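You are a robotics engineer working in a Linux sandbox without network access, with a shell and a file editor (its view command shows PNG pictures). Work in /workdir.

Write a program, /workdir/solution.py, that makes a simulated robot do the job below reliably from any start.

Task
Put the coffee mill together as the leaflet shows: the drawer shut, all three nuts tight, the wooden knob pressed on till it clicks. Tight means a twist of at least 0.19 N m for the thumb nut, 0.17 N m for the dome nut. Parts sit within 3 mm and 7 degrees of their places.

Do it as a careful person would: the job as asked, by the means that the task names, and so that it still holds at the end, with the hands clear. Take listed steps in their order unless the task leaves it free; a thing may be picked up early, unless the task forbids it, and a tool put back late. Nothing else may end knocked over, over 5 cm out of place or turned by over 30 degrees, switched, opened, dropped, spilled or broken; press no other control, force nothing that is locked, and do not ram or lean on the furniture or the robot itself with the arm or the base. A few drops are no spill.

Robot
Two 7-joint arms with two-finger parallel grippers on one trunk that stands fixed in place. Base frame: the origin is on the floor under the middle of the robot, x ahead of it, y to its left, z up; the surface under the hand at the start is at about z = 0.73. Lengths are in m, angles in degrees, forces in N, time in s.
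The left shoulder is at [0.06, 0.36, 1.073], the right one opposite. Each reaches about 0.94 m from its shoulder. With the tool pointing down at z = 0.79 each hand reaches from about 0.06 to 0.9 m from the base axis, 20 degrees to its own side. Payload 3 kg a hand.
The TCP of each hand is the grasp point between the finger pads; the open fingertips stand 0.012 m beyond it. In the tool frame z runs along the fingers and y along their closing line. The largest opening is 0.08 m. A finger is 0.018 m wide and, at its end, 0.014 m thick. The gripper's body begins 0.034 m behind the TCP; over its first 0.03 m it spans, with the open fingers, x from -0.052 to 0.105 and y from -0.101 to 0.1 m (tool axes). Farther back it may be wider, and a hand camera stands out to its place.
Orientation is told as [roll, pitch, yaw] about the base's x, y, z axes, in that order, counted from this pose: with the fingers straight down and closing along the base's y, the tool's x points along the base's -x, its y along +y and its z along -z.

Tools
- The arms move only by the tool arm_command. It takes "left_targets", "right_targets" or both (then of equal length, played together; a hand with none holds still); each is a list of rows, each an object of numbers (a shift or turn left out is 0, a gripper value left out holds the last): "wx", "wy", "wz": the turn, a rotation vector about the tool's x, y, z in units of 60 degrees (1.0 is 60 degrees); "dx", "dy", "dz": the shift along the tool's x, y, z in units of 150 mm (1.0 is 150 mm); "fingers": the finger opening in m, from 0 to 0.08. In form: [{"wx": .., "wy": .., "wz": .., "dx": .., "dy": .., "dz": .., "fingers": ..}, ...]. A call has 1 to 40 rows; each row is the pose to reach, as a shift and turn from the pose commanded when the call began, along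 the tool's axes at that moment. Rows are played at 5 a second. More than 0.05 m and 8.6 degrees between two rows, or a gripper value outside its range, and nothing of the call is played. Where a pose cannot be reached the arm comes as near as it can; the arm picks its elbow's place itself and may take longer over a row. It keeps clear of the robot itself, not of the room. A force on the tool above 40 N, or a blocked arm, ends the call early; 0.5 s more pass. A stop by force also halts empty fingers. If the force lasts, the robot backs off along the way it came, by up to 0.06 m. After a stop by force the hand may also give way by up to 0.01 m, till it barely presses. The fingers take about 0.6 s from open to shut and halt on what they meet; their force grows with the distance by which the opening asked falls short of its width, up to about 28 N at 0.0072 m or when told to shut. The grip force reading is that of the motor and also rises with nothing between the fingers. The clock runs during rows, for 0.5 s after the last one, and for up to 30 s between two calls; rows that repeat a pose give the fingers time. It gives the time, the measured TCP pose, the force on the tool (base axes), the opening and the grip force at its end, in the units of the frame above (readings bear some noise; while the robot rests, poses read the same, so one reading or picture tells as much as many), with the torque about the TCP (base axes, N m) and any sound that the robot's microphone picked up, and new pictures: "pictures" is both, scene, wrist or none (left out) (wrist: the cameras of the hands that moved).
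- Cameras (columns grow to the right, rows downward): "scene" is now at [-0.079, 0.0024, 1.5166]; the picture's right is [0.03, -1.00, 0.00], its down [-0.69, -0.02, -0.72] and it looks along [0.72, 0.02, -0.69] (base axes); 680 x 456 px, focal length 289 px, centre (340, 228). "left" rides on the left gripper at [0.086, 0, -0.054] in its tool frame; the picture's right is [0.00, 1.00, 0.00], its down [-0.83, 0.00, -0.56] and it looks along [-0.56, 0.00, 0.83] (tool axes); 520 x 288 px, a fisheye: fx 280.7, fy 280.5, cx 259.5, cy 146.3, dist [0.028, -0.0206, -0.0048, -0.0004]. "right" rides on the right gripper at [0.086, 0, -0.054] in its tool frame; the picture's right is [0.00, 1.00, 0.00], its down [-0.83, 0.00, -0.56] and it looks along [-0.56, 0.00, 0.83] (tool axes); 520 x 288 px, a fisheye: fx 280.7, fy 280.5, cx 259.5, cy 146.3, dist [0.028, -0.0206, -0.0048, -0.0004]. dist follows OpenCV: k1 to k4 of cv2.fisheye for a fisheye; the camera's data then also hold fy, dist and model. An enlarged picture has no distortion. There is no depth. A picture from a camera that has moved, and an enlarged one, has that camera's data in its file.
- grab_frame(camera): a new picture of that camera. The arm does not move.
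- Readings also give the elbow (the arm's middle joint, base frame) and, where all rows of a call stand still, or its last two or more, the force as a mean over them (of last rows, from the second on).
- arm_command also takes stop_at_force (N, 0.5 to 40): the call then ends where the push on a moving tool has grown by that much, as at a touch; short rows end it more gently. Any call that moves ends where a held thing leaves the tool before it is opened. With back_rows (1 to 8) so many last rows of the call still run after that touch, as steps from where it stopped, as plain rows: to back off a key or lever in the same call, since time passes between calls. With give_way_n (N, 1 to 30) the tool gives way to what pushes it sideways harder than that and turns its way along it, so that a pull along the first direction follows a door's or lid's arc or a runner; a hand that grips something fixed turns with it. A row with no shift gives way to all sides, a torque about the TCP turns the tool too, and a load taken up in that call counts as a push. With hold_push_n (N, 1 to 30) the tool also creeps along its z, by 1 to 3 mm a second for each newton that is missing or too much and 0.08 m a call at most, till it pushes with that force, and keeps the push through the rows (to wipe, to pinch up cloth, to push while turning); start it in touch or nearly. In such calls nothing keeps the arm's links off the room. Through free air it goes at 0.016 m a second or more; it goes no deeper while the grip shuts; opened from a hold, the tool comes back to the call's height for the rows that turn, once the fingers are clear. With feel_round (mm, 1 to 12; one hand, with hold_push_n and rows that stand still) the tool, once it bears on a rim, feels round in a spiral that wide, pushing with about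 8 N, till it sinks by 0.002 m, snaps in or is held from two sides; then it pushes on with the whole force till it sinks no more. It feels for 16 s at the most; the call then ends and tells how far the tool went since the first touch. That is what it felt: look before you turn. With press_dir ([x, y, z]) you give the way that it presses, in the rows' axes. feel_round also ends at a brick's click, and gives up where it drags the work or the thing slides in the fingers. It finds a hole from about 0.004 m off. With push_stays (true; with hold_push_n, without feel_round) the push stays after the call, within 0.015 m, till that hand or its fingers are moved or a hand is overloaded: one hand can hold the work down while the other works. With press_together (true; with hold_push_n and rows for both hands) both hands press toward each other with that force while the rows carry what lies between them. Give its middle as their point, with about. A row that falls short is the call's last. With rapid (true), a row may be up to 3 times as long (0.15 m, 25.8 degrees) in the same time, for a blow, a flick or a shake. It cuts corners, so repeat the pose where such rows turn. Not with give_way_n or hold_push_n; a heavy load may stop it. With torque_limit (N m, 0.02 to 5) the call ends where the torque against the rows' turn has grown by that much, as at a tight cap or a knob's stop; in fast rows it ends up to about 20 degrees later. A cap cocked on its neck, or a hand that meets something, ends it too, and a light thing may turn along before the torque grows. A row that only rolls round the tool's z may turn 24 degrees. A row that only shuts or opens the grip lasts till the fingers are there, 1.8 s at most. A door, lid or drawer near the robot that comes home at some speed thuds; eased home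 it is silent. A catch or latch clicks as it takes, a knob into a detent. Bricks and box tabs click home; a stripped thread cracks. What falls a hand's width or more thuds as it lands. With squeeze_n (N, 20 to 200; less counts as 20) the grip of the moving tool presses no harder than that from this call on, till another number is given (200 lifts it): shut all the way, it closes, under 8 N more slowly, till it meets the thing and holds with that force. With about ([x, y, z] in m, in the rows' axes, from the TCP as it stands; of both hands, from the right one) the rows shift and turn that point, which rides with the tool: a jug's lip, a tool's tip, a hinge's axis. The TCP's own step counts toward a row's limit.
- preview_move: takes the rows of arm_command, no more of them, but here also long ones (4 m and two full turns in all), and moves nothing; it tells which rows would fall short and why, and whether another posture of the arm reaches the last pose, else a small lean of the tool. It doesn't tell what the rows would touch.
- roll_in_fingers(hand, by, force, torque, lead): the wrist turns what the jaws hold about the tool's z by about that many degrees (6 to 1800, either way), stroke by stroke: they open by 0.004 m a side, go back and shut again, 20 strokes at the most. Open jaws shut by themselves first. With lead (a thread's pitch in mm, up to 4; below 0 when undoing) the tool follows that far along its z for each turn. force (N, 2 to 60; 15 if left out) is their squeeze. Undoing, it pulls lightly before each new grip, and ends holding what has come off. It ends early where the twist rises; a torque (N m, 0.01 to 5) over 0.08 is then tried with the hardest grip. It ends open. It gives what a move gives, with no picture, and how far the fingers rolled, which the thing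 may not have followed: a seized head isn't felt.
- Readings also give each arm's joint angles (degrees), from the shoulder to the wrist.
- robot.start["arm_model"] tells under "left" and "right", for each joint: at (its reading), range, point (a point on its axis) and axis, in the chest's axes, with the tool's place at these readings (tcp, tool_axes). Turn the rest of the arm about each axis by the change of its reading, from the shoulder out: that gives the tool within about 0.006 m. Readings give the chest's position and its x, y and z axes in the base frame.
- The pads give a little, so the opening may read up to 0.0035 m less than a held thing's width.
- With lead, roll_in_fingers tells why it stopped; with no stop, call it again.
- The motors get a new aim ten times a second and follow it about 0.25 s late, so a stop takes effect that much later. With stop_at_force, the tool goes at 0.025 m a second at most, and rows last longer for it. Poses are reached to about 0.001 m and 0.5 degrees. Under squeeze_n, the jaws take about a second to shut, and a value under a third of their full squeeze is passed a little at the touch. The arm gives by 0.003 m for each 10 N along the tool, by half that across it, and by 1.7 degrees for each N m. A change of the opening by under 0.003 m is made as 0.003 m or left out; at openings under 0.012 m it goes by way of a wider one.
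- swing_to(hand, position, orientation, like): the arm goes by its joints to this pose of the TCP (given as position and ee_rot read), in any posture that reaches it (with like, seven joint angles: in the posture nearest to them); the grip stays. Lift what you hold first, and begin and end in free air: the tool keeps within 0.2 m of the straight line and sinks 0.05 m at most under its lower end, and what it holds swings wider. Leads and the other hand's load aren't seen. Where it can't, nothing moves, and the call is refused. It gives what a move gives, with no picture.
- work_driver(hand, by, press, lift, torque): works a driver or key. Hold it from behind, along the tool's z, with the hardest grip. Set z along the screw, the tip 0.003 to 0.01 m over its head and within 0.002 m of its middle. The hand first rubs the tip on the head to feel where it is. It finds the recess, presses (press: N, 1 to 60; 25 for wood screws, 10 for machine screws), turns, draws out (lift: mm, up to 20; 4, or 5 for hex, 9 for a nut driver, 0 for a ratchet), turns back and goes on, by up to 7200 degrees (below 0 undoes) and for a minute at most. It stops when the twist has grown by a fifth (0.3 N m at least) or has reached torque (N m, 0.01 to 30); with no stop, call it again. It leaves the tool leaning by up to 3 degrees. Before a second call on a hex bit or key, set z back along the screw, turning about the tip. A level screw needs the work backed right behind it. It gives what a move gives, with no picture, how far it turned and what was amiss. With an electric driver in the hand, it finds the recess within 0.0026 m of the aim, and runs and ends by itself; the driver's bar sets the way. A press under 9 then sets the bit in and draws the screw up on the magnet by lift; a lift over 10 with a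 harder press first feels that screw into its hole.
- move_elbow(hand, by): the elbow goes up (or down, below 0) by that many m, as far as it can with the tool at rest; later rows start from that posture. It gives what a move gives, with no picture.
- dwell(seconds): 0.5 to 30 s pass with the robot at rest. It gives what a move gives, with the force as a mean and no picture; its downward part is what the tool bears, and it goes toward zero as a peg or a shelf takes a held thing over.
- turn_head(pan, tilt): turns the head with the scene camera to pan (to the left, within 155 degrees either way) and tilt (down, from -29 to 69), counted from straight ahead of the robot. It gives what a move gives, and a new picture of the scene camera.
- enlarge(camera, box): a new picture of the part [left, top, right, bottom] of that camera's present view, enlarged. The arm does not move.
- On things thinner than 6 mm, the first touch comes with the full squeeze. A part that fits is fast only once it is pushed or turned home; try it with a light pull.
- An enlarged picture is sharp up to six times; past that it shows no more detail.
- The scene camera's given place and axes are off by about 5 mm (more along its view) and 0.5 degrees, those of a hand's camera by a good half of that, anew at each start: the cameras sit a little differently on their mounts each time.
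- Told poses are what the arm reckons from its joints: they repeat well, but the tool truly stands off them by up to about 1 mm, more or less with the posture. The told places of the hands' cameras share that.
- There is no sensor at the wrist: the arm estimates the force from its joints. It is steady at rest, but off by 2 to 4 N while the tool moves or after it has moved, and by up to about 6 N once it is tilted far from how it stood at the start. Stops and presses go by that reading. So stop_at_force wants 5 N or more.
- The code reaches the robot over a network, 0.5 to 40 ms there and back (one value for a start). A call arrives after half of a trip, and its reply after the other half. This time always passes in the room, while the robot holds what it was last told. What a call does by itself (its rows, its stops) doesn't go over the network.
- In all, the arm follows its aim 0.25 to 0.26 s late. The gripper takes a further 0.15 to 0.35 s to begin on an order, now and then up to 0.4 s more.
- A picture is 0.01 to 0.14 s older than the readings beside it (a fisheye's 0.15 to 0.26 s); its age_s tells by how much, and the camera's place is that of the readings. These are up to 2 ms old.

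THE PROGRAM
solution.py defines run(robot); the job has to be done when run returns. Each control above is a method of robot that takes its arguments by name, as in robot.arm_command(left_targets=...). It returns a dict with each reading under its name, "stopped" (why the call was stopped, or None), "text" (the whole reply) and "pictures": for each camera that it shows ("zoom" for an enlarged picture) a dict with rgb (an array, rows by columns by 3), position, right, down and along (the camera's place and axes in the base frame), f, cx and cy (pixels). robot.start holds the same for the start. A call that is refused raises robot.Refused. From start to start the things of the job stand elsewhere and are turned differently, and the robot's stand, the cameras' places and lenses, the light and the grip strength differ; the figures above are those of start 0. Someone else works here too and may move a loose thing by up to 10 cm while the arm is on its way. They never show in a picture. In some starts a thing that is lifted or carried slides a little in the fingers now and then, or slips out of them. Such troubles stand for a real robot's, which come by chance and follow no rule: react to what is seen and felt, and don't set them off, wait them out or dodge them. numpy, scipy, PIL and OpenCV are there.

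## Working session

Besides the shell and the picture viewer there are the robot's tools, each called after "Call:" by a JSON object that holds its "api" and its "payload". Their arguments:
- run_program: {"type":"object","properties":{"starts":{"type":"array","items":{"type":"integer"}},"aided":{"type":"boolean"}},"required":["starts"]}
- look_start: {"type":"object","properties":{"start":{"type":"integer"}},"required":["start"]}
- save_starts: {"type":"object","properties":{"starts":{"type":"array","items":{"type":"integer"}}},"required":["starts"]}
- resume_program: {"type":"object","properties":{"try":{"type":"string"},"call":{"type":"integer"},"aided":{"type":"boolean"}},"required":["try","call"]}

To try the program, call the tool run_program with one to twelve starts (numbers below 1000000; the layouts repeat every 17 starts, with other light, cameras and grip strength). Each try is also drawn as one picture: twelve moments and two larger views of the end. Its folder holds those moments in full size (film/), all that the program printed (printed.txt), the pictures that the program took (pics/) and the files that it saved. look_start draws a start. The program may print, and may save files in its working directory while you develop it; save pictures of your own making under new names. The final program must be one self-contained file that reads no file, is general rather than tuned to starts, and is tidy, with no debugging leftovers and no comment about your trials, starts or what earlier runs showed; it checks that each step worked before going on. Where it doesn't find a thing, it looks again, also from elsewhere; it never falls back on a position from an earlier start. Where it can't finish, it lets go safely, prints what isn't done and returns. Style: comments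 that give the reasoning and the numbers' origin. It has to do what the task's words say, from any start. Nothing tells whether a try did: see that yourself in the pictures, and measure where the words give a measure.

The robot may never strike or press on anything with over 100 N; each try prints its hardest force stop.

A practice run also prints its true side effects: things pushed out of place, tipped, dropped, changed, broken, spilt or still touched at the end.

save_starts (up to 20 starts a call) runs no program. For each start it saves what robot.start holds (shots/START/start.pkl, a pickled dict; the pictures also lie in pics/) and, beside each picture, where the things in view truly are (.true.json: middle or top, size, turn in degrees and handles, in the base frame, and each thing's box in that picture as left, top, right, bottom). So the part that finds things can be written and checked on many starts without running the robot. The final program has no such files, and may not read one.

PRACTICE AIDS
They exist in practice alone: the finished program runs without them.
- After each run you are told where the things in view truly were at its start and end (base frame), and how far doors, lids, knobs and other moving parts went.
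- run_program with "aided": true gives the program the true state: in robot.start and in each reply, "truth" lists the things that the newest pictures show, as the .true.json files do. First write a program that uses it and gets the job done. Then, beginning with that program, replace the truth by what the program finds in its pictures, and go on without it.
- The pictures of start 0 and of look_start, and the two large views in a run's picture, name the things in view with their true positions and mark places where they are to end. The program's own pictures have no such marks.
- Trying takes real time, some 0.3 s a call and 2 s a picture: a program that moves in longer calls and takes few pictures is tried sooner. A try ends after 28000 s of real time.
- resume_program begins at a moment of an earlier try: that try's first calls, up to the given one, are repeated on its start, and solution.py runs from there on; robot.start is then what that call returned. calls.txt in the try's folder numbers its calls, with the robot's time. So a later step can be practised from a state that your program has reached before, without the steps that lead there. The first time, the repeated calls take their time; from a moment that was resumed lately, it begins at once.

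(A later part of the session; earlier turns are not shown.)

```bash
cd /workdir; cat src/00_head.py src/10_geom.py src/20_parts.py src/30_view.py
```

```text
import cv2
import numpy as np
from scipy.spatial.transform import Rotation

MM = 0.001
UP = np.array([0.0, 0.0, 1.0])


# ------------------------------------------------------------------ geometry

def turn(vector):
    """Rotation matrix of a rotation vector in degrees."""
    return Rotation.from_rotvec(np.asarray(vector, float), degrees=True).as_matrix()


def yawed(angle):
    return turn(UP * angle)


def turn_vector(matrix):
    return Rotation.from_matrix(matrix).as_rotvec(degrees=True)


def wrap(angle, period=360.0):
    return (angle + period / 2) % period - period / 2


def unit(vector):
    return vector / np.maximum(np.linalg.norm(vector, axis=-1, keepdims=True), 1e-12)


def heading(vector):
    return np.degrees(np.arctan2(vector[1], vector[0]))


def flat(vector):
    """Length of a vector as seen from above."""
    return float(np.hypot(vector[0], vector[1]))


def grid(*axes):
    """Every combination of the values along the axes, a row each."""
    return np.stack(np.meshgrid(*axes, indexing="ij"), axis=-1).reshape(-1, len(axes))


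class Pose:
    """A frame: its origin p and its axes R (columns), in the frame it is given in."""

    def __init__(self, p=(0, 0, 0), R=None):
        self.p = np.array(p, float)
        self.R = np.eye(3) if R is None else np.array(R, float)

    def __matmul__(self, other):
        return Pose(self.at(other.p), self.R @ other.R)

    def at(self, points):
        return np.asarray(points, float) @ self.R.T + self.p

    def local(self, points):
        return (np.asarray(points, float) - self.p) @ self.R

    def inverse(self):
        return Pose(-self.R.T @ self.p, self.R.T)

    def shifted(self, shift):
        return Pose(self.p + shift, self.R)

    def raised(self, height):
        return self.shifted(UP * height)

    def nudged(self, change):
        """Shifted by change[:3] and turned about its origin by change[3:] degrees."""
        return Pose(self.p + change[:3], turn(change[3:]) @ self.R)

    def swung(self, vector, pivot):
        """Turned about the point pivot."""
        R = turn(vector)
        return Pose(pivot + R @ (self.p - pivot), R @ self.R)

    @property
    def yaw(self):
        return heading(self.R[:, 0])

    @property
    def tilt(self):
        return float(np.degrees(np.arccos(np.clip(self.R[2, 2], -1, 1))))


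def upright(p, yaw=0.0):
    return Pose(p, yawed(yaw))


# -------------------------------------------------------------- solid models
# A part is a list of simple bodies, added or cut away in turn, in mm. They give
# the edges that a camera should see and tell which of them are hidden.

SKIN = 0.2  # mm; a ray that only grazes a body is not hidden by it


def block_distance(aside, above):
    """From points to a block, given how far they lie beyond its sides and its ends; below 0 inside it."""
    return np.hypot(np.maximum(aside, 0), np.maximum(above, 0)) + np.minimum(np.maximum(aside, above), 0)


class Round:
    """A turned body: rows of (z, radius), from the bottom up.

    rims: the rows that show as sharp circles (all if None).
    """

    def __init__(self, rows, at=(0, 0), rims=None, cut=False, frame=None, outline=True):
        self.z, self.r = np.array(rows, float).T
        self.rims = range(len(rows)) if rims is None else rims
        self.cut, self.outline = cut, outline and not cut
        self.frame = frame or Pose([at[0], at[1], 0])

    def inside(self, points):
        x, y, z = self.frame.local(points).T
        skin = -SKIN if self.cut else SKIN
        within = (z > self.z[0] + skin) & (z < self.z[-1] - skin)
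        return within & (np.hypot(x, y) < np.interp(z, self.z, self.r) - skin)

    def distance(self, points):
        """Pins count as 24 mm thick, so that they cannot pass between the points that stand for a hand."""
        x, y, z = self.frame.local(points).T[..., None]
        radii = np.maximum(np.maximum(self.r[:-1], self.r[1:]), 12)
        return block_distance(np.hypot(x, y) - radii, np.maximum(self.z[:-1] - z, z - self.z[1:])).min(axis=1)

    def edges(self, eye, spacing):
        eye = self.frame.local(eye)
        points, tangents = [np.zeros((0, 3))], [np.zeros((0, 3))]
        # Outward normals (radial, upward) of the foot, the flanks and the top.
        faces = np.vstack([(0, -1), np.c_[np.diff(self.z), -np.diff(self.r)], (0, 1)])
        for k in range(len(self.z)) if self.outline else self.rims:
            count = 2 * int(max(4, np.pi * round(self.r[k]) / spacing))
            a = np.arange(count) * 2 * np.pi / count
            if k not in self.rims:  # a soft bend shows only where one of its faces is turned away
                sight = np.c_[eye[0] * np.cos(a) + eye[1] * np.sin(a) - self.r[k], 0 * a + eye[2] - self.z[k]]
                a = a[(sight @ faces[k]) * (sight @ faces[k + 1]) < 0]
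            points.append(np.c_[self.r[k] * np.cos(a), self.r[k] * np.sin(a), 0 * a + self.z[k]])
            tangents.append(np.c_[-np.sin(a), np.cos(a), 0 * a])
        for k in range(len(self.z) - 1 if self.outline else 0):
            dz, dr = self.z[k + 1] - self.z[k], self.r[k + 1] - self.r[k]
            if dz < 0.05:
                continue
            count = int(max(1, round(np.hypot(dz, dr)) / spacing))
            s = (np.arange(count) + 0.5) / count
            z, r = self.z[k] + s * dz, self.r[k] + s * dr
            # The outline is where the surface normal is square to the line of sight.
            cosine = (r + dr / dz * (eye[2] - z)) / max(flat(eye), 1e-6)
            z, r, off = (v[abs(cosine) < 1] for v in (z, r, np.arccos(np.clip(cosine, -1, 1))))
            for a in np.radians(heading(eye)) + off, np.radians(heading(eye)) - off:
                points.append(np.c_[r * np.cos(a), r * np.sin(a), z])
                normal = np.c_[np.cos(a), np.sin(a), np.full(len(a), -dr / dz)]
                tangents.append(unit(np.cross(normal, eye - points[-1])))
        return self.frame.at(np.vstack(points)), np.vstack(tangents) @ self.frame.R.T


class Prism:
    """A convex polygon (anticlockwise) drawn up from z0 to z1.

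    show: its sharp edges - b(ottom), t(op), u(pright); sides: which sides have them.
    """

    def __init__(self, corners, z0, z1, show="btu", sides=None, cut=False):
        self.corners = np.array(corners, float)
        self.steps = np.roll(self.corners, -1, axis=0) - self.corners
        self.z0, self.z1, self.show, self.cut = z0, z1, show, cut
        self.sides = range(len(corners)) if sides is None else sides

    def inside(self, points):
        return np.maximum(*self.beyond(points)) < (SKIN if self.cut else -SKIN)

    def distance(self, points):
        return block_distance(*self.beyond(points))

    def beyond(self, points):
        outward = unit(np.c_[self.steps[:, 1], -self.steps[:, 0]])
        aside = outward @ points[:, :2].T - np.sum(self.corners * outward, axis=1, keepdims=True)
        return aside.max(axis=0), np.maximum(self.z0 - points[:, 2], points[:, 2] - self.z1)

    def edges(self, eye, spacing):
        lines = []
        for k in self.sides:
            corner, step = self.corners[k], self.steps[k]
            lines += [((*corner, z), (*step, 0)) for key, z in (("b", self.z0), ("t", self.z1)) if key in self.show]
            lines += [((*corner, self.z0), (0, 0, self.z1 - self.z0))] * ("u" in self.show)
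        points, tangents = [np.zeros((0, 3))], [np.zeros((0, 3))]
        for start, step in np.array(lines, float):
            count = int(max(2, round(np.linalg.norm(step)) / spacing))
            points.append(start + np.outer((np.arange(count) + 0.5) / count, step))
            tangents.append(np.tile(unit(step), (count, 1)))
        return np.vstack(points), np.vstack(tangents)


def box(x0, x1, y0, y1, z0, z1, **options):
    return Prism([(x0, y0), (x1, y0), (x1, y1), (x0, y1)], z0, z1, **options)


def slab(half, z0, z1, **options):
    return box(-half, half, -half, half, z0, z1, **options)


def bore(radius, z0, z1, **options):
    return Round([(z0, radius), (z1, radius)], cut=True, **options)


class Shape:
    """spacing: mm between the edge points that stand for it."""

    def __init__(self, spacing, *bodies):
        self.spacing, self.bodies = spacing, bodies
        corners = np.vstack([self.edges(eye)[0] for eye in np.eye(3)[:2]])
        self.low, self.high = corners.min(axis=0), corners.max(axis=0)
        self.middle = (self.low + self.high) / 2
        self.radius = float(np.linalg.norm(corners - self.middle, axis=1).max())
        self.girth = float(np.linalg.norm(corners[:, :2], axis=1).max())  # about its z axis
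        self.round = bool(self.girth < 1.1 * min(*self.high[:2], *-self.low[:2]))
        self.hull = corners[::max(1, len(corners) // 150)]

    def distance(self, points):
        """From the nearest of the points to the shape, its hollows filled; below 0 inside it."""
        rough = np.linalg.norm(points - np.clip(points, self.low, self.high), axis=1)
        if rough.min() > 40 * MM:
            return float(rough.min())
        near = points[rough <= 50 * MM] / MM
        return min(50, *(float(body.distance(near).min()) for body in self.bodies if not body.cut)) * MM

    def edges(self, eye, thin=1.0):
        found = [body.edges(eye / MM, self.spacing * thin) for body in self.bodies]
        return np.vstack([f[0] for f in found]) * MM, np.vstack([f[1] for f in found])

    def inside(self, points):
        solid = np.zeros(len(points), bool)
        for body in self.bodies:
            solid = solid & ~body.inside(points / MM) if body.cut else solid | body.inside(points / MM)
        return solid

    def hides(self, points, eye):
        """Which of the points the shape hides from the eye (all in its own frame)."""
        rays = eye - points
        # The stretch of each ray that lies in the box round the shape, probed at 60 places.
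        with np.errstate(divide="ignore", invalid="ignore"):
            ends = (np.array([self.low - MM, self.high + MM])[:, None] - points) / rays
        first = np.maximum(ends.min(axis=0).max(axis=1), 0.6 * MM / np.linalg.norm(rays, axis=1))
        last = np.minimum(ends.max(axis=0).min(axis=1), 1)
        hidden = first < last
        if hidden.any():
            along = np.linspace(first[hidden], last[hidden], 60).T
            probes = points[hidden, None] + along[..., None] * rays[hidden, None]
            hidden[hidden] = self.inside(probes.reshape(-1, 3)).reshape(along.shape).any(axis=1)
        return hidden


# ------------------------------------------------------------------ the parts
# Sizes in mm, measured in enlarged pictures. Each frame has its origin in the middle
# of the part's foot, z up, as the part stands on the table and later in the mill.

STUDS = {"near": (-50.0, 50.0), "far": (50.0, -50.0)}  # the case's x runs from front to back
STUD = [(85, 3), (100, 3), (101, 2)]
CRANK_THROW = 92.4
EAR = 70.7  # half the studs' diagonal

CASE = Shape(
    3.0,
    slab(73.5, 0.6, 7, show="b"),
    slab(64.8, 10, 76.5, show="u"),
    slab(69, 76.5, 84.7, show="bt"),
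    box(-64.8, 57, -55, 55, 10, 54, cut=True, show="tu", sides=[0, 3]),
    bore(21.9, 76.5, 85.1, rims=[1]),
    *(Round(STUD, at, rims=[2]) for at in STUDS.values()))

# The drawer's origin is behind its front panel, x pointing into the case.
DRAWER = Shape(
    2.5,
    box(0, 114.1, -54.35, 54.35, 0, 38, sides=[0, 1, 2]),
    box(-7.9, 0, -58.8, 58.8, 0, 45.5),
    box(0, 109.1, -49.35, 49.35, 4, 38, cut=True, show="t", sides=[0, 1, 2]),
    Round([(0, 4.7), (9, 4.7), (9, 8.6), (16.6, 8.6)], rims=[], frame=Pose([-7.9, 0, 23.4], turn([0, -90, 0]))))

RING_BURR = Shape(1.5, Round([(0, 21), (16, 21), (16, 26.85), (24, 26.85)], rims=[0, 3]), bore(17.8, 0, 24, rims=[1]))

CONE_BURR = Shape(
    1.0,
    Round([(0, 15.2), (4, 15.2), (25.5, 8), (25.5, 5), (95, 5), (96, 4.1)], rims=[0, 2]),
    Round([(96, 3.6), (103.3, 3.6)], rims=[], outline=False),
    Round([(103.3, 2.5), (113, 2.5), (114, 1.5)], rims=[2]))
# The square for the crank, near the top of the cone burr's spindle.
SQUARE = Shape(0.35, slab(3.1, 96, 102.8), Round([(102.8, 2.5), (114, 2.5)], rims=[], outline=False))

# The hopper's x runs along the bridge, its y along the ears.
HOPPER = Shape(
    1.5,
    Round([(0, 34), (9, 34), (9, 24.7), (20, 32.6), (24, 33.8), (42, 39.1)], rims=[0, 1, 5]),
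    Round([(12, 20), (42, 36.45)], cut=True, rims=[1]),
    box(-10.9, 10.9, -EAR, EAR, 0, 4.9, show="bt", sides=[1, 3]),
    *(Round([(0, 10.9), (4.9, 10.9)], (0, y), rims=[]) for y in (-EAR, EAR)),
    *(bore(3.5, 0, 4.9, at=(0, y), rims=[1]) for y in (-EAR, EAR)),
    Prism([(-38.4, -6), (-3, -15.2), (3, -15.2), (38.4, -6), (38.4, 6), (3, 15.2), (-3, 15.2), (-38.4, 6)],
          42, 47, show="t"),
    bore(8.05, 42, 47, rims=[1]))

THUMB_NUT = Shape(0.8, Round([(0, 6.6), (12.4, 6.6), (12.4, 12.1), (21.7, 12.1)], rims=[0, 2, 3]))
BUSH = Shape(0.8, Round([(0, 7.25), (5, 7.25), (5, 11), (13, 11)], rims=[0, 2, 3]), bore(5.27, 0, 13, rims=[1]))
SETTING_RING = Shape(1.0, Round([(0, 17.1), (8, 17.1)]), bore(5.27, 0, 8, rims=[1]))
COLLAR = Shape(0.7, Round([(0, 8.9), (9.8, 8.9)]), bore(5.27, 0, 10, rims=[1]))

# The crank's origin is under its square hole, the pin toward -y.
CRANK = Shape(
    1.2,
    Round([(0, 10.4), (8.3, 10.4)], rims=[]),
    Prism([(-9.3, -5.5), (-5.7, -97), (-2.9, -100.7), (2.9, -100.7), (5.7, -97), (9.3, -5.5)],
          0, 8.3, show="bt", sides=range(5)),
    slab(3.43, 0, 8.3, cut=True, show="t"),
    Round([(8.3, 3.9), (25, 3.9), (26.3, 2.8)], (0, -CRANK_THROW), rims=[2]))

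DOME_NUT = Shape(0.8, Round([(0, 8), (7.8, 8), (7.8, 12.3), (17.6, 12.3), (21.5, 7.1), (23, 2)], rims=[0, 2, 3]))
KNOB = Shape(1.0, Round([(0.3, 8.75), (8, 8.75), (12, 9.5), (17, 11.4), (22, 13.3), (27, 14.2), (32, 13.8),
                         (36, 12.3), (39, 9), (40, 4)], rims=[0]))


def gripper_shape(gap):
    """Palm and fingers in the hand's frame, a little oversize: they only serve to mask what they hide."""
    half = gap / 2 / MM - 0.5
    fingers = [box(-11, 11, *sorted((side * half, side * (half + thick))), low, high)
               for side in (1, -1) for thick, low, high in ((16, -13, 8), (28, 8, 34))]
    return Shape(8.0, box(-20, 20, -101, 101, 33, 60), *fingers)


# ------------------------------------------------------------------ pictures

def told_camera(picture):
    u, _, v = np.linalg.svd(np.column_stack([picture[key] for key in ("right", "down", "along")]))
    return Pose(picture["position"], u @ v)


class View:
    """An enlarged (so undistorted) picture with its camera's pose.

    screens: (shape, pose) of things that may stand in front of what is sought.
    """

    def __init__(self, picture, camera, screens=()):
        self.rgb, self.camera = picture["rgb"], camera
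        self.f, self.centre = picture["f"], np.array([picture["cx"], picture["cy"]])
        self.screens = list(screens)
        # Logarithms make edges as strong in shade as in light. Steel mirrors the table
        # and differs from it more in hue than in brightness, so hue counts double.
        r, g, b = cv2.split(np.log(self.rgb.astype(np.float32) + 12))
        self.tones = cv2.merge([(r + g + b) / 3, 2 * (r - g), 1.2 * (b - g)])
        self.maps = {}
        # Grain differs from camera to camera; this much blur brings its slopes down to 0.012.
        slopes = np.diff(cv2.GaussianBlur(self.tones, (0, 0), 1)[::4, ::2], axis=1)
        self.least_blur = float(np.clip(np.median(np.linalg.norm(slopes, axis=2)) / 0.012, 1, 3))

    def project(self, points):
        seen = self.camera.local(points)
        return self.centre + self.f * seen[..., :2] / seen[..., 2:] - 0.5

    def ground(self, pixels, z):
        """Where the rays through these pixels meet the level z."""
        rays = (np.asarray(pixels, float) + 0.5 - self.centre) / self.f
        rays = np.concatenate([rays, np.ones_like(rays[..., :1])], axis=-1) @ self.camera.R.T
        return self.camera.p + rays * ((z - self.camera.p[2]) / rays[..., 2:])

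    def scale(self, point):
        """Pixels to the metre at a point."""
        return self.f / self.camera.local(point)[2]

    def across(self, shape, pose, other):
        """How far two poses of a shape differ across the line of sight; along it, one view is 3 mm off at times."""
        points = pose.at(shape.hull)
        pixels = self.project(points) - self.project(other.at(shape.hull))
        return float(np.max(np.linalg.norm(pixels, axis=1) * self.camera.local(points)[:, 2]) / self.f)

    def holds(self, pixels, border=3):
        return np.all((pixels > border) & (pixels < np.array(self.rgb.shape[1::-1]) - 1 - border), axis=-1)

    def sample(self, pixels, blur):
        """The blurred tones at a table of pixels."""
        left, top = np.maximum(pixels.min(axis=(0, 1)) - 3 * blur, 0).astype(int)
        right, bottom = (pixels.max(axis=(0, 1)) + 3 * blur + 2).astype(int)
        smooth = cv2.GaussianBlur(self.tones[top:bottom, left:right], (0, 0), blur)
        return cv2.remap(smooth, (pixels - (left, top)).astype(np.float32), None, cv2.INTER_LINEAR,
                         borderMode=cv2.BORDER_REPLICATE)

    def outline(self, shape, pose, thin=1.0):
        """The shape's edges that show here: points in its frame, their pixels and normals."""
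        eye = pose.local(self.camera.p)
        points, tangents = shape.edges(eye, thin)
        shown = self.holds(self.project(pose.at(points)))
        shown[shown] = ~shape.hides(points[shown], eye)
        for other, place in self.screens:
            if other is not shape:
                shown[shown] = ~other.hides(place.local(pose.at(points[shown])), place.local(self.camera.p))
        points, tangents = points[shown], tangents[shown]
        pixels = self.project(pose.at(points))
        way = unit(self.project(pose.at(points + 0.1 * MM * tangents)) - pixels)
        return points, pixels, np.c_[-way[:, 1], way[:, 0]]

    def find_edges(self, pixels, normals, reach, blur):
        """The likeliest edge along each normal: its offset in pixels and its strength."""
        blur = max(blur, self.least_blur)
        steps = np.arange(-np.ceil(reach) - 2, np.ceil(reach) + 3)
        lines = pixels[:, None] + steps[:, None] * normals[:, None]
        aside = 1.5 * blur * np.c_[normals[:, 1], -normals[:, 0]][:, None]
        profile = sum(np.split(self.sample(np.vstack([lines - aside, lines, lines + aside]), blur), 3)) / 3
        slope = np.linalg.norm(profile[:, 2:] - profile[:, :-2], axis=2) * blur
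        left, mid, right = slope[:, :-2], slope[:, 1:-1], slope[:, 2:]
        steps = steps[2:-2]
        merit = np.sqrt(mid) * (mid >= left) * (mid > right) * np.exp(-(steps / reach) ** 2)
        rows, best = np.arange(len(pixels)), merit.argmax(axis=1)
        left, mid, right = left[rows, best], mid[rows, best], right[rows, best]
        between = 0.5 * (right - left) / np.maximum(2 * mid - left - right, 1e-6)
        return steps[best] + np.clip(between, -0.5, 0.5), mid * (merit[rows, best] > 0)

    def edge_maps(self, slack):
        """For 8 directions of its normal: how surely (0 to 255) an edge runs within `slack` pixels."""
        slack = int(max(1, round(slack)))
        if slack not in self.maps:
            blur = self.least_blur + slack / 4
            smooth = cv2.GaussianBlur(self.tones, (0, 0), blur)
            dx, dy = (cv2.Sobel(smooth, cv2.CV_32F, k, 1 - k, scale=blur / 4) for k in (1, 0))
            slopes = [np.linalg.norm(dx * float(np.cos(a)) + dy * float(np.sin(a)), axis=2)
                      for a in np.arange(8) * np.pi / 8]
            disc = cv2.getStructuringElement(cv2.MORPH_ELLIPSE, (2 * slack + 1,) * 2)
            # An edge is steep across and level along; 0.08 is that of steel on the table.
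            maps = [np.clip((slopes[k] - 1.5 * slopes[k - 4]) / 0.08, 0, 1) for k in range(8)]
            self.maps = {slack: np.stack([cv2.dilate(np.uint8(255 * np.sqrt(m)), disc) for m in maps])}
        return self.maps[slack]

    def match(self, shape, pose, shifts, slack):
        """How well the shape's outline lies on edges (0 to 1), for each of these shifts of it."""
        points, _, normals = self.outline(shape, pose, thin=max(1.0, shape.radius / MM / shape.spacing / 12))
        if len(points) < 12:
            return np.zeros(len(shifts))
        maps = self.edge_maps(slack * self.scale(pose.at(shape.middle)))
        ways = np.round(np.arctan2(normals[:, 1], normals[:, 0]) * 8 / np.pi).astype(int) % 8
        pixels = np.round(self.project(pose.at(points) + shifts[:, None])).astype(int)
        seen = self.holds(pixels, 0)
        pixels[~seen] = 0
        return (maps[ways, pixels[..., 1], pixels[..., 0]] * seen).mean(axis=1) / 255

    def settle(self, shape, pose, within):
        """The pose, shifted level by up to so many mm, at which the shape lies best on edges."""
        steps = np.arange(-within, within + 0.1) * MM
        shifts = grid(steps, steps, [0])
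        return pose.shifted(shifts[self.match(shape, pose, shifts, 0.7 * MM).argmax()])
```

```bash
cd /workdir; cat src/40_fit.py src/45_find.py src/50_hand.py
```

```text
# ------------------------------------------------------------- fitting models

class Fit:
    """pose: where the shape is; support: in each view, the share of its edges found there."""

    def __init__(self, pose, support, mount):
        self.pose, self.support, self.mount = pose, support, mount
        # A true fit finds 0.7 to 0.95 of the edges, less in glare or grain; a false one 0.15 to 0.3.
        self.sure = min(support) > 0.4 and np.mean(support) > 0.5


def fit_shape(views, shape, pose, spread, reach, mount_spread=(0,) * 6):
    """Moves a shape till its edges lie on those of the pictures.

    spread: how far the pose may be off (x, y, z in mm, three turns in degrees; 0 holds it).
    reach: mm within which edges are first sought; it narrows to 0.4 mm.
    mount_spread: the same for the camera on its mount, which is then fitted too.
    """
    spread = np.r_[spread, mount_spread].astype(float)
    cameras = [view.camera for view in views]
    moved, mount, support = np.zeros(12), Pose(), [0.0] * len(views)
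    rounds = int(np.ceil(np.log(max(reach, 0.4) / 0.4) / np.log(1.5)))
    for reach in [reach, *np.geomspace(reach, 0.4, rounds + 1)]:
        slopes, gaps, weights, owners = [], [], [], []
        for k, view in enumerate(views):
            view.camera = cameras[k] @ mount
            points, pixels, normals = view.outline(shape, pose)
            if len(points) < 8:
                continue
            points = pose.at(points)
            seen = view.camera.local(points)
            scale = view.f / seen[:, 2] * MM
            fine = scale.mean()
            offset, strength = view.find_edges(pixels, normals, max(reach * fine, 2.5), reach * fine / 6)
            # How far each edge point goes along its normal for each mm or degree of change.
            pull = np.c_[normals, -np.sum(normals * seen[:, :2], axis=1) / seen[:, 2]]
            push = pull @ view.camera.R.T
            slopes.append(np.c_[push, np.radians(np.cross((points - pose.p) / MM, push)),
                                -pull, -np.radians(np.cross(seen / MM, pull))])
            gaps.append(offset / scale)
            # Grain makes edges up to 0.015 strong. A picture counts as 30 points good to a pixel.
            weights.append(np.clip((strength - 0.015) / 0.08, 0, 1) * min(1, 30 / len(points)) * min(fine, 16) ** 2)
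            owners.append(np.c_[np.full(len(points), k), strength, np.maximum(0.3, 1.5 / scale)])
        if not slopes:
            break
        slopes, gaps, weights = np.vstack(slopes) * spread, np.concatenate(gaps), np.concatenate(weights)
        step = np.zeros(12)
        for _ in range(8):
            trust = weights / (1 + ((slopes @ step - gaps) / max(0.12, reach / 4)) ** 2)
            step = np.linalg.solve(slopes.T @ (slopes * trust[:, None]) + np.eye(12), slopes.T @ (trust * gaps) - moved)
        moved += step
        change = step * spread * np.tile([MM, MM, MM, 1, 1, 1], 2)
        pose, mount = pose.nudged(change[:6]), mount @ Pose().nudged(change[6:])
        owner, strength, near = np.vstack(owners).T
        found = (abs(slopes @ step - gaps) < near) & (strength > 0.025)
        support = [float(found[owner == k].mean()) if (owner == k).any() else 0.0 for k in range(len(views))]
    for view, camera in zip(views, cameras):
        view.camera = camera
    return Fit(pose, support, mount)


def best_fit(views, shape, guesses, shifts, spread, reach=3):
    """Fits a shape from that one of the guesses, with that one of the shifts, at which it lies best on edges."""
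    scores = np.array([sum(view.match(shape, pose, shifts, 0.4 * reach * MM) for view in views) for pose in guesses])
    guess, shift = np.unravel_index(scores.argmax(), scores.shape)
    return fit_shape(views, shape, guesses[guess].shifted(shifts[shift]), spread, reach)


# ------------------------------------------------------------- finding things

TABLE = 0.73
# Hues (red and blue against green, as in View.tones), counted from the table's.
HUES = np.array([(0, 0), (0.13, 0.15), (0.75, -0.2), (0.3, -0.5)])
PLAIN, STEEL, WOOD, BRASS, GLARE, TAKEN = range(6)  # copper counts as wood


def in_sight(view, points, things):
    """Which of the points are neither in nor behind one of the things."""
    free = np.ones(len(points), bool)
    for shape, pose in things:
        free[free] = ~shape.hides(pose.local(points[free]), pose.local(view.camera.p))
    return free


class Plan(View):
    """Views from one place, joined into one that looks straight down on the table from corner low to high."""

    def __init__(self, tiles, low, high, step=0.5 * MM):
        self.low, self.high, self.source, self.gripper = low, high, tiles[0].camera, tiles[0].screens
        low, high = low - (0.02, 0.1), high + (0.05, 0.1)  # tall things lean out of the area
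        eye = self.source.p
        camera, f = Pose(eye, [[0, -1, 0], [-1, 0, 0], [0, 0, -1]]), (eye[2] - TABLE) / step
        size, centre = np.round((high - low)[::-1] / step).astype(int).tolist(), (high - eye[:2])[::-1] / step

        def lens(f, centre):
            return np.array([[f, 0, centre[0] - 0.5], [0, f, centre[1] - 0.5], [0, 0, 1]])

        total = weight = 0
        for tile in tiles:
            warp = lens(f, centre) @ camera.R.T @ tile.camera.R @ np.linalg.inv(lens(tile.f, tile.centre))
            inward = [np.minimum(np.arange(n), np.arange(n)[::-1]) for n in tile.rgb.shape[:2]]
            share = cv2.warpPerspective(np.minimum.outer(*inward).astype(np.float32) ** 2, warp, size)[..., None]
            total, weight = total + share * cv2.warpPerspective(tile.rgb, warp, size), weight + share
        rgb, seen = total / np.maximum(weight, 1), weight[..., 0] > 1
        rgb[~seen] = np.median(rgb[seen], axis=0)
        super().__init__({"rgb": rgb.astype(np.uint8), "f": f, "cx": centre[0], "cy": centre[1]}, camera, self.gripper)
        self.least_blur = max(tile.least_blur for tile in tiles)
        # The table fills most of the view. Lamps of different colour tint it, so its hue is taken patch by patch.
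        tones = cv2.GaussianBlur(self.tones, (0, 0), 2)
        hues = tones[..., 1:] - np.median(tones[seen][::50, 1:], axis=0)
        bare = (np.linalg.norm(hues[::10, ::10], axis=2, keepdims=True) < 0.15).astype(np.float32)
        sums = cv2.GaussianBlur(np.dstack([hues[::10, ::10] * bare, bare]), (0, 0), 6)
        hues -= cv2.resize(sums[..., :2] / (sums[..., 2:] + 0.01), size)
        self.hues = np.uint8(np.argmin([np.linalg.norm(hues - hue, axis=2) for hue in np.float32(HUES)], axis=0))
        self.hues[tones[..., 0] > np.log(215)] = GLARE
        self.materials = self.hues

    def remount(self, mount):
        """Takes a correction of the camera's place on the hand into account."""
        self.camera = self.source @ mount @ self.source.inverse() @ self.camera
        self.source = self.source @ mount

    def screen(self, things):
        """Marks what is explained by things already known."""
        self.screens, self.materials = self.gripper + things, self.hues.copy()
        for shape, pose in things:
            outline = cv2.convexHull(self.project(pose.at(shape.hull)).round().astype(np.int32))
            cv2.fillConvexPoly(self.materials, outline, TAKEN)
            cv2.polylines(self.materials, [outline], True, TAKEN, 12)

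    def pick(self, image, pixels):
        columns, rows = np.clip(pixels.round().astype(int), 0, np.array(image.shape[::-1]) - 1).T
        return image[rows, columns]

    def shows(self, shape, pose):
        """Whether most of a shape would be in view at this pose."""
        middle = pose.at(shape.middle)[:2]
        return ((self.low < middle) & (middle < self.high)).all() and \
            in_sight(self, pose.at(shape.hull[::4]), self.screens).mean() > 0.55

    def hue_merit(self, part, pose):
        """From 0 to 1: whether the part's hue lies within its outline, and the table's round it."""
        corners = self.project(pose.at(part.shape.hull))
        margin = 8 * MM * self.scale(pose.p)
        pixels = grid(*np.linspace(corners.min(axis=0) - margin, corners.max(axis=0) + margin, 24).T)
        seen = self.pick(self.materials, pixels)
        pixels, seen = pixels[seen < GLARE], seen[seen < GLARE]
        around = in_sight(self, self.ground(pixels, TABLE - MM), [(part.shape, pose)])
        if around.all() or not around.any():
            return 0.0
        alike, bare = np.mean(seen[~around] == part.material), np.mean(seen[around] == PLAIN)
        return min(1, 0.2 + alike / part.cover) * min(1, 0.1 + 1.2 * bare)

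    def rate(self, part, pose, reach):
        """Fits a part near a pose on the table: (merit from 0 to 1, pose)."""
        # The camera's height is some mm off, which shows as a height of the thing.
        fit = fit_shape([self], part.shape, pose, (reach, reach, 3, 0, 0, 3), reach)
        fit = fit_shape([self], part.shape, fit.pose, (2, 2, 6, 0, 0, 3), 1)
        pose = Pose(self.ground(self.project(fit.pose.p), pose.p[2]), fit.pose.R)
        return fit.support[0] * self.hue_merit(part, pose) * self.shows(part.shape, pose), pose

    def peaks(self, part, rest, yaws, slack):
        """Poses on the table at which a part's outline lies on edges, as (score, pose)."""
        shape, middle, found = part.shape, rest.at(part.shape.middle), []
        places = grid(*(np.arange(a, b, 1.4 * slack) for a, b in zip(self.low, self.high)), [TABLE + middle[2]])
        # Only where enough of its hue lies round its top.
        window = int(min((shape.high - shape.low)[:2]) * self.scale(places[0]))
        alike = (self.materials == part.material) | (self.materials == GLARE)
        density = cv2.blur(alike.astype(np.float32), (window, window))
        top = middle[2] if len(yaws) == 1 else 0
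        places = places[self.pick(density, self.project(places + UP * top)) > 0.45 * part.cover]
        screens, self.screens = self.screens, []
        while len(places):  # a shape shows about the same edges over 0.15 m
            near = (abs(places - places[0]) < [0.15, 0.12, 1]).all(axis=1)
            centre = places[near].mean(axis=0)
            shifts, places = places[near] - centre, places[~near]
            for yaw in yaws:
                pose = upright(centre, yaw) @ rest.shifted(-middle)
                scores = self.match(shape, pose, shifts, slack)
                for _ in range(3 if len(yaws) == 1 else 1):
                    best = shifts[scores.argmax()]
                    found.append((scores.max(), pose.shifted(best)))
                    scores = scores * (np.linalg.norm(shifts - best, axis=1) > 0.6 * shape.girth)
        self.screens = screens
        return sorted(found, key=lambda row: -row[0])

    def seek(self, part, rest):
        """The likeliest poses of a part that rests on the table in this way, as (merit, pose)."""
        shape = part.shape
        slack, yaws = max(1.2 * MM, shape.radius / 20), np.arange(0, 360, 5 if shape.radius > 30 * MM else 12)
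        if shape is CASE:  # it is much the same from all sides; its front is the one that faces the robot
            yaws = np.arange(-45, 45, 5)
        elif shape.round and rest.tilt % 180 < 1:
            slack, yaws = 1.2 * MM, [0]
        starts = [(score * self.hue_merit(part, pose), pose) for score, pose in self.peaks(part, rest, yaws, slack)[:12]]
        starts = sorted((row for row in starts if row[0] > 0.3), key=lambda row: -row[0])
        return [self.rate(part, pose, 1.5 * slack / MM) for _, pose in starts[:4]]


# ------------------------------------------------------------------ the hands
# A hand's frame is the tool's turned upside down: at the TCP, x away from the
# camera, y along the closing line, z up the fingers. Upright, it is the base's frame yawed.

TO_TOOL = np.array([-1.0, 1.0, -1.0])
# From shoulder to wrist the arm is 0.719 m long; it moves finely only short of that.
STRETCH, FULL_STRETCH = 0.695, 0.712
WIDE = 0.08  # the jaws' largest opening


class Trouble(Exception):
    """Something did not go as planned."""


class Astray(Trouble):
    """A part is not where it was believed to be."""

    def __init__(self, part):
        super().__init__(f"the {part.name} was not where it should be")
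        self.part = part


def lattice(x0, x1, y0, y1, z0, z1, step=14):
    """Points in a box (mm), near enough to each other that no part fits between them."""
    spans = (x0, x1), (y0, y1), (z0, z1)
    return grid(*(np.linspace(a, b, int(np.ceil(abs(b - a) / step)) + 1) for a, b in spans)) * MM


# The palm, the box on its front, the camera, the wrist and its bulge, as the other hand's camera sees them.
HAND_BODY = np.vstack([lattice(-20, 20, -101, 101, 34, 34), lattice(-26, 26, -101, 101, 62, 114, 26),
                       lattice(28, 52, -20, 20, 44, 84, 20), lattice(-108, -70, -14, 14, 42, 84, 21),
                       lattice(-48, 48, -48, 48, 110, 210, 32), lattice(-33, 33, -92, -70, 115, 155, 22)])


def hand_points(gap):
    half = gap / 2 / MM
    fingers = [lattice(-10, 10, side * half, side * (half + thick), low, high)
               for side in (1, -1) for thick, low, high in ((14, -12, 8), (26, 20, 34))]
    return np.vstack([HAND_BODY, *fingers])


class Link:
    """The robot, with its latest readings and what it has heard."""

    def __init__(self, robot):
        self.robot, self.readings, self.sounds = robot, robot.start, ""

    def call(self, name, **arguments):
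        try:
            reply = getattr(self.robot, name)(**arguments)
        except self.robot.Refused as refusal:
            raise Trouble(f"the robot refused a call ({refusal})") from None
        if "clock" in reply:
            self.readings = reply
        self.sounds += str(reply.get("heard") or "")
        return reply


def stance(point, yaw, lean=0.0):
    """A hand's pose; lean tips the fingers forward, away from the camera."""
    return Pose(point, yawed(yaw) @ turn([0, -lean, 0]))


class Hand:
    def __init__(self, link, side):
        self.link, self.side = link, side
        self.outward = 1 if side == "left" else -1
        self.shoulder = np.array([0.06, 0.36 * self.outward, 1.073])
        picture = link.robot.start["pictures"][side]
        self.lens = picture
        self.eye = self.told_eye = self.pose.inverse() @ told_camera(picture)
        self.aim = self.pose  # the pose last commanded, from which rows are counted
        self.part = self.grip = self.held = None  # what it holds, how, and that part's pose in the hand's frame

    def read(self, name):
        return self.link.readings[f"{self.side}_{name}"]

    @property
    def pose(self):
        return Pose(self.read("position"), Rotation.from_euler("xyz", self.read("ee_rot"), degrees=True).as_matrix())

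    @property
    def gap(self):
        return self.read("finger_gap")

    @property
    def load(self):
        return self.pose @ self.held

    def bearing(self, pose, above=0.0):
        """The hand's pose that has its load at this pose, or so many mm above it."""
        return (pose @ self.held.inverse()).raised(above * MM)

    def unwound(self, yaw):
        """The yaw within the full turn whose middle is that of the last joint, 70 degrees inward."""
        middle = -70 * self.outward
        return middle + wrap(yaw - middle)

    def split(self, pose):
        """An orientation as a yaw followed by a tilt."""
        tilt = unit(np.cross(UP, pose.R[:, 2])) * pose.tilt
        return self.unwound(heading((turn(-tilt) @ pose.R)[:, 0])), tilt

    def wrist(self, pose, bend=0.0):
        """The middle of the wrist: 207 mm up the tool, and 88 mm off it toward the forearm (see arm_model).

        bend: how high over the shoulder the forearm's line passes; 0 with the arm stretched.
        """
        way = pose.local(self.shoulder + bend * UP) * [1, 1, 0]
        return pose.at(0.207 * UP + 0.088 * unit(way))

    def reaches(self, pose, stretch=STRETCH):
        wrist = self.wrist(pose)
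        # The wall at the table's right end stops the forearm if the wrist goes past y = -0.45.
        return (np.linalg.norm(wrist - self.shoulder) < stretch and wrist[1] > -0.45
                and abs(self.split(pose)[0] + 70 * self.outward) <= 150)

    def between(self, start, goal, stride):
        """Poses from start to goal, within a row's limits: 50 mm and 8.6 degrees, or 24 of pure roll."""
        (yaw0, tilt0), (yaw1, tilt1) = self.split(start), self.split(goal)
        swing = np.hypot(yaw1 - yaw0, np.linalg.norm(tilt1 - tilt0))
        shift = np.linalg.norm(goal.p - start.p)
        rolls = shift < 1e-9 and max(start.tilt, goal.tilt) < 1e-4
        # A stop acts 0.25 s late and the arm gives 3 mm for 10 N: sinking 12 mm a row, a hit stays under 90 N.
        sink = (start.p[2] - goal.p[2]) / (12 * MM)
        count = int(np.ceil(max(shift / stride, sink, swing / (20 if rolls else 7.5)) - 1e-6))
        return [Pose(start.p + s * (goal.p - start.p),
                     turn(tilt0 + s * (tilt1 - tilt0)) @ yawed(yaw0 + s * (yaw1 - yaw0)))
                for s in np.arange(1, count + 1) / count]

    def rows(self, poses, fingers=None):
        back, rows = self.aim.inverse(), []
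        for pose in poses:
            step = back @ pose
            values = np.r_[step.p * TO_TOOL / 0.15, turn_vector(step.R) * TO_TOOL / 60]
            rows.append(dict(zip(("dx", "dy", "dz", "wx", "wy", "wz"), map(float, values))))
            if fingers is not None:
                rows[-1]["fingers"] = min(float(fingers), WIDE)
        return rows

    def go(self, *goals, stride=40 * MM, rest=0, fingers=None, **options):
        """Through the goals, then `rest` rows at the last one. Tells whether nothing stopped it."""
        poses, start = [], self.aim
        for goal in goals:
            poses += self.between(start, goal, stride)
            start = goal
        poses += [start] * rest
        while poses:
            batch, poses = poses[:40], poses[40:]
            reply = self.link.call("arm_command", **{self.side + "_targets": self.rows(batch, fingers)}, **options)
            self.aim = batch[-1]
            # A stop, a pose out of reach and a steady push all leave the aim where the hand is.
            if reply["stopped"] or "hold_push_n" in options or self.miss(self.aim)[0] > 6 * MM:
                self.aim = self.pose
            if self.part and (self.gap < 1.5 * MM or "left the tool" in (reply["stopped"] or "")):
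                raise Astray(self.unload())
            if reply["stopped"]:
                return False
        return True

    def raise_elbow(self):
        """Turns of the wrist walk the elbow sideways bit by bit, and there is a wall on the right."""
        ahead = unit((self.wrist(self.pose) - self.shoulder) * [1, 1, 0])
        if abs(np.cross(ahead, self.read("elbow") - self.shoulder)[2]) > 55 * MM:
            self.link.call("move_elbow", hand=self.side, by=0.2)

    def unload(self):
        part, self.part = self.part, None
        part.pose, part.held = self.load, False
        return part

    def trim(self, goal, point=(0, 0, 0), within=0.3 * MM):
        """Brings a point of the hand (given in its frame) to where the goal puts it, seen from above.

        The joints stick and then slip past their aim by a few tenths of a mm, so only
        part of the error is taken out at a time.
        """
        for _ in range(5):
            error = self.pose.at(point) - goal.at(point)
            if flat(error) < within:
                break
            self.aim = self.aim.shifted(0.6 * error * [1, 1, 0])
            if not self.go(goal, rest=1):
                break

    def set_fingers(self, gap, rows=5, **options):
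        return self.go(rest=rows, fingers=gap, **options)

    def miss(self, goal):
        """How far the hand is from a pose: m and degrees."""
        return (float(np.linalg.norm(goal.p - self.pose.p)),
                float(np.linalg.norm(turn_vector(goal.R @ self.pose.R.T))))

    def fisheye(self, points):
        seen = (self.pose @ self.eye).local(points)
        aside = np.linalg.norm(seen[:, :2], axis=1, keepdims=True)
        angle = np.minimum(np.arctan2(aside, seen[:, 2:]), 1.2)
        angle = angle * np.polyval([*self.lens["dist"][::-1], 1], angle ** 2)
        lens = self.lens
        return [lens["cx"], lens["cy"]] + [lens["f"], lens["fy"]] * angle * seen[:, :2] / np.maximum(aside, 1e-9)

    def look(self, middle, radius, screens=()):
        """An enlarged view of a ball of space. The hand must have rested: pictures lag by 0.26 s."""
        size = np.array(self.lens["rgb"].shape[1::-1])
        pixel = self.fisheye(np.array([middle]))[0]
        # Past six times (a box of 48 pixels) an enlargement gains nothing.
        half = np.clip(self.lens["f"] * radius / np.linalg.norm(middle - self.pose.at(self.eye.p)), 24, 190)
        pixel = np.clip(pixel, 12, size - 12)
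        corners = np.clip([pixel - half, pixel + half], 0, size).round().astype(int)
        picture = self.link.call("enlarge", camera=self.side, box=corners.ravel().tolist())["pictures"]["zoom"]
        # The camera's axes come with more digits than the hand's angles.
        hand = Pose(self.pose.p, told_camera(picture).R @ self.told_eye.R.T)
        own = [(gripper_shape(self.gap), Pose())] + ([(self.part.shape, self.held)] if self.part else [])
        return View(picture, hand @ self.eye, [*screens, *((shape, hand @ pose) for shape, pose in own)])
```

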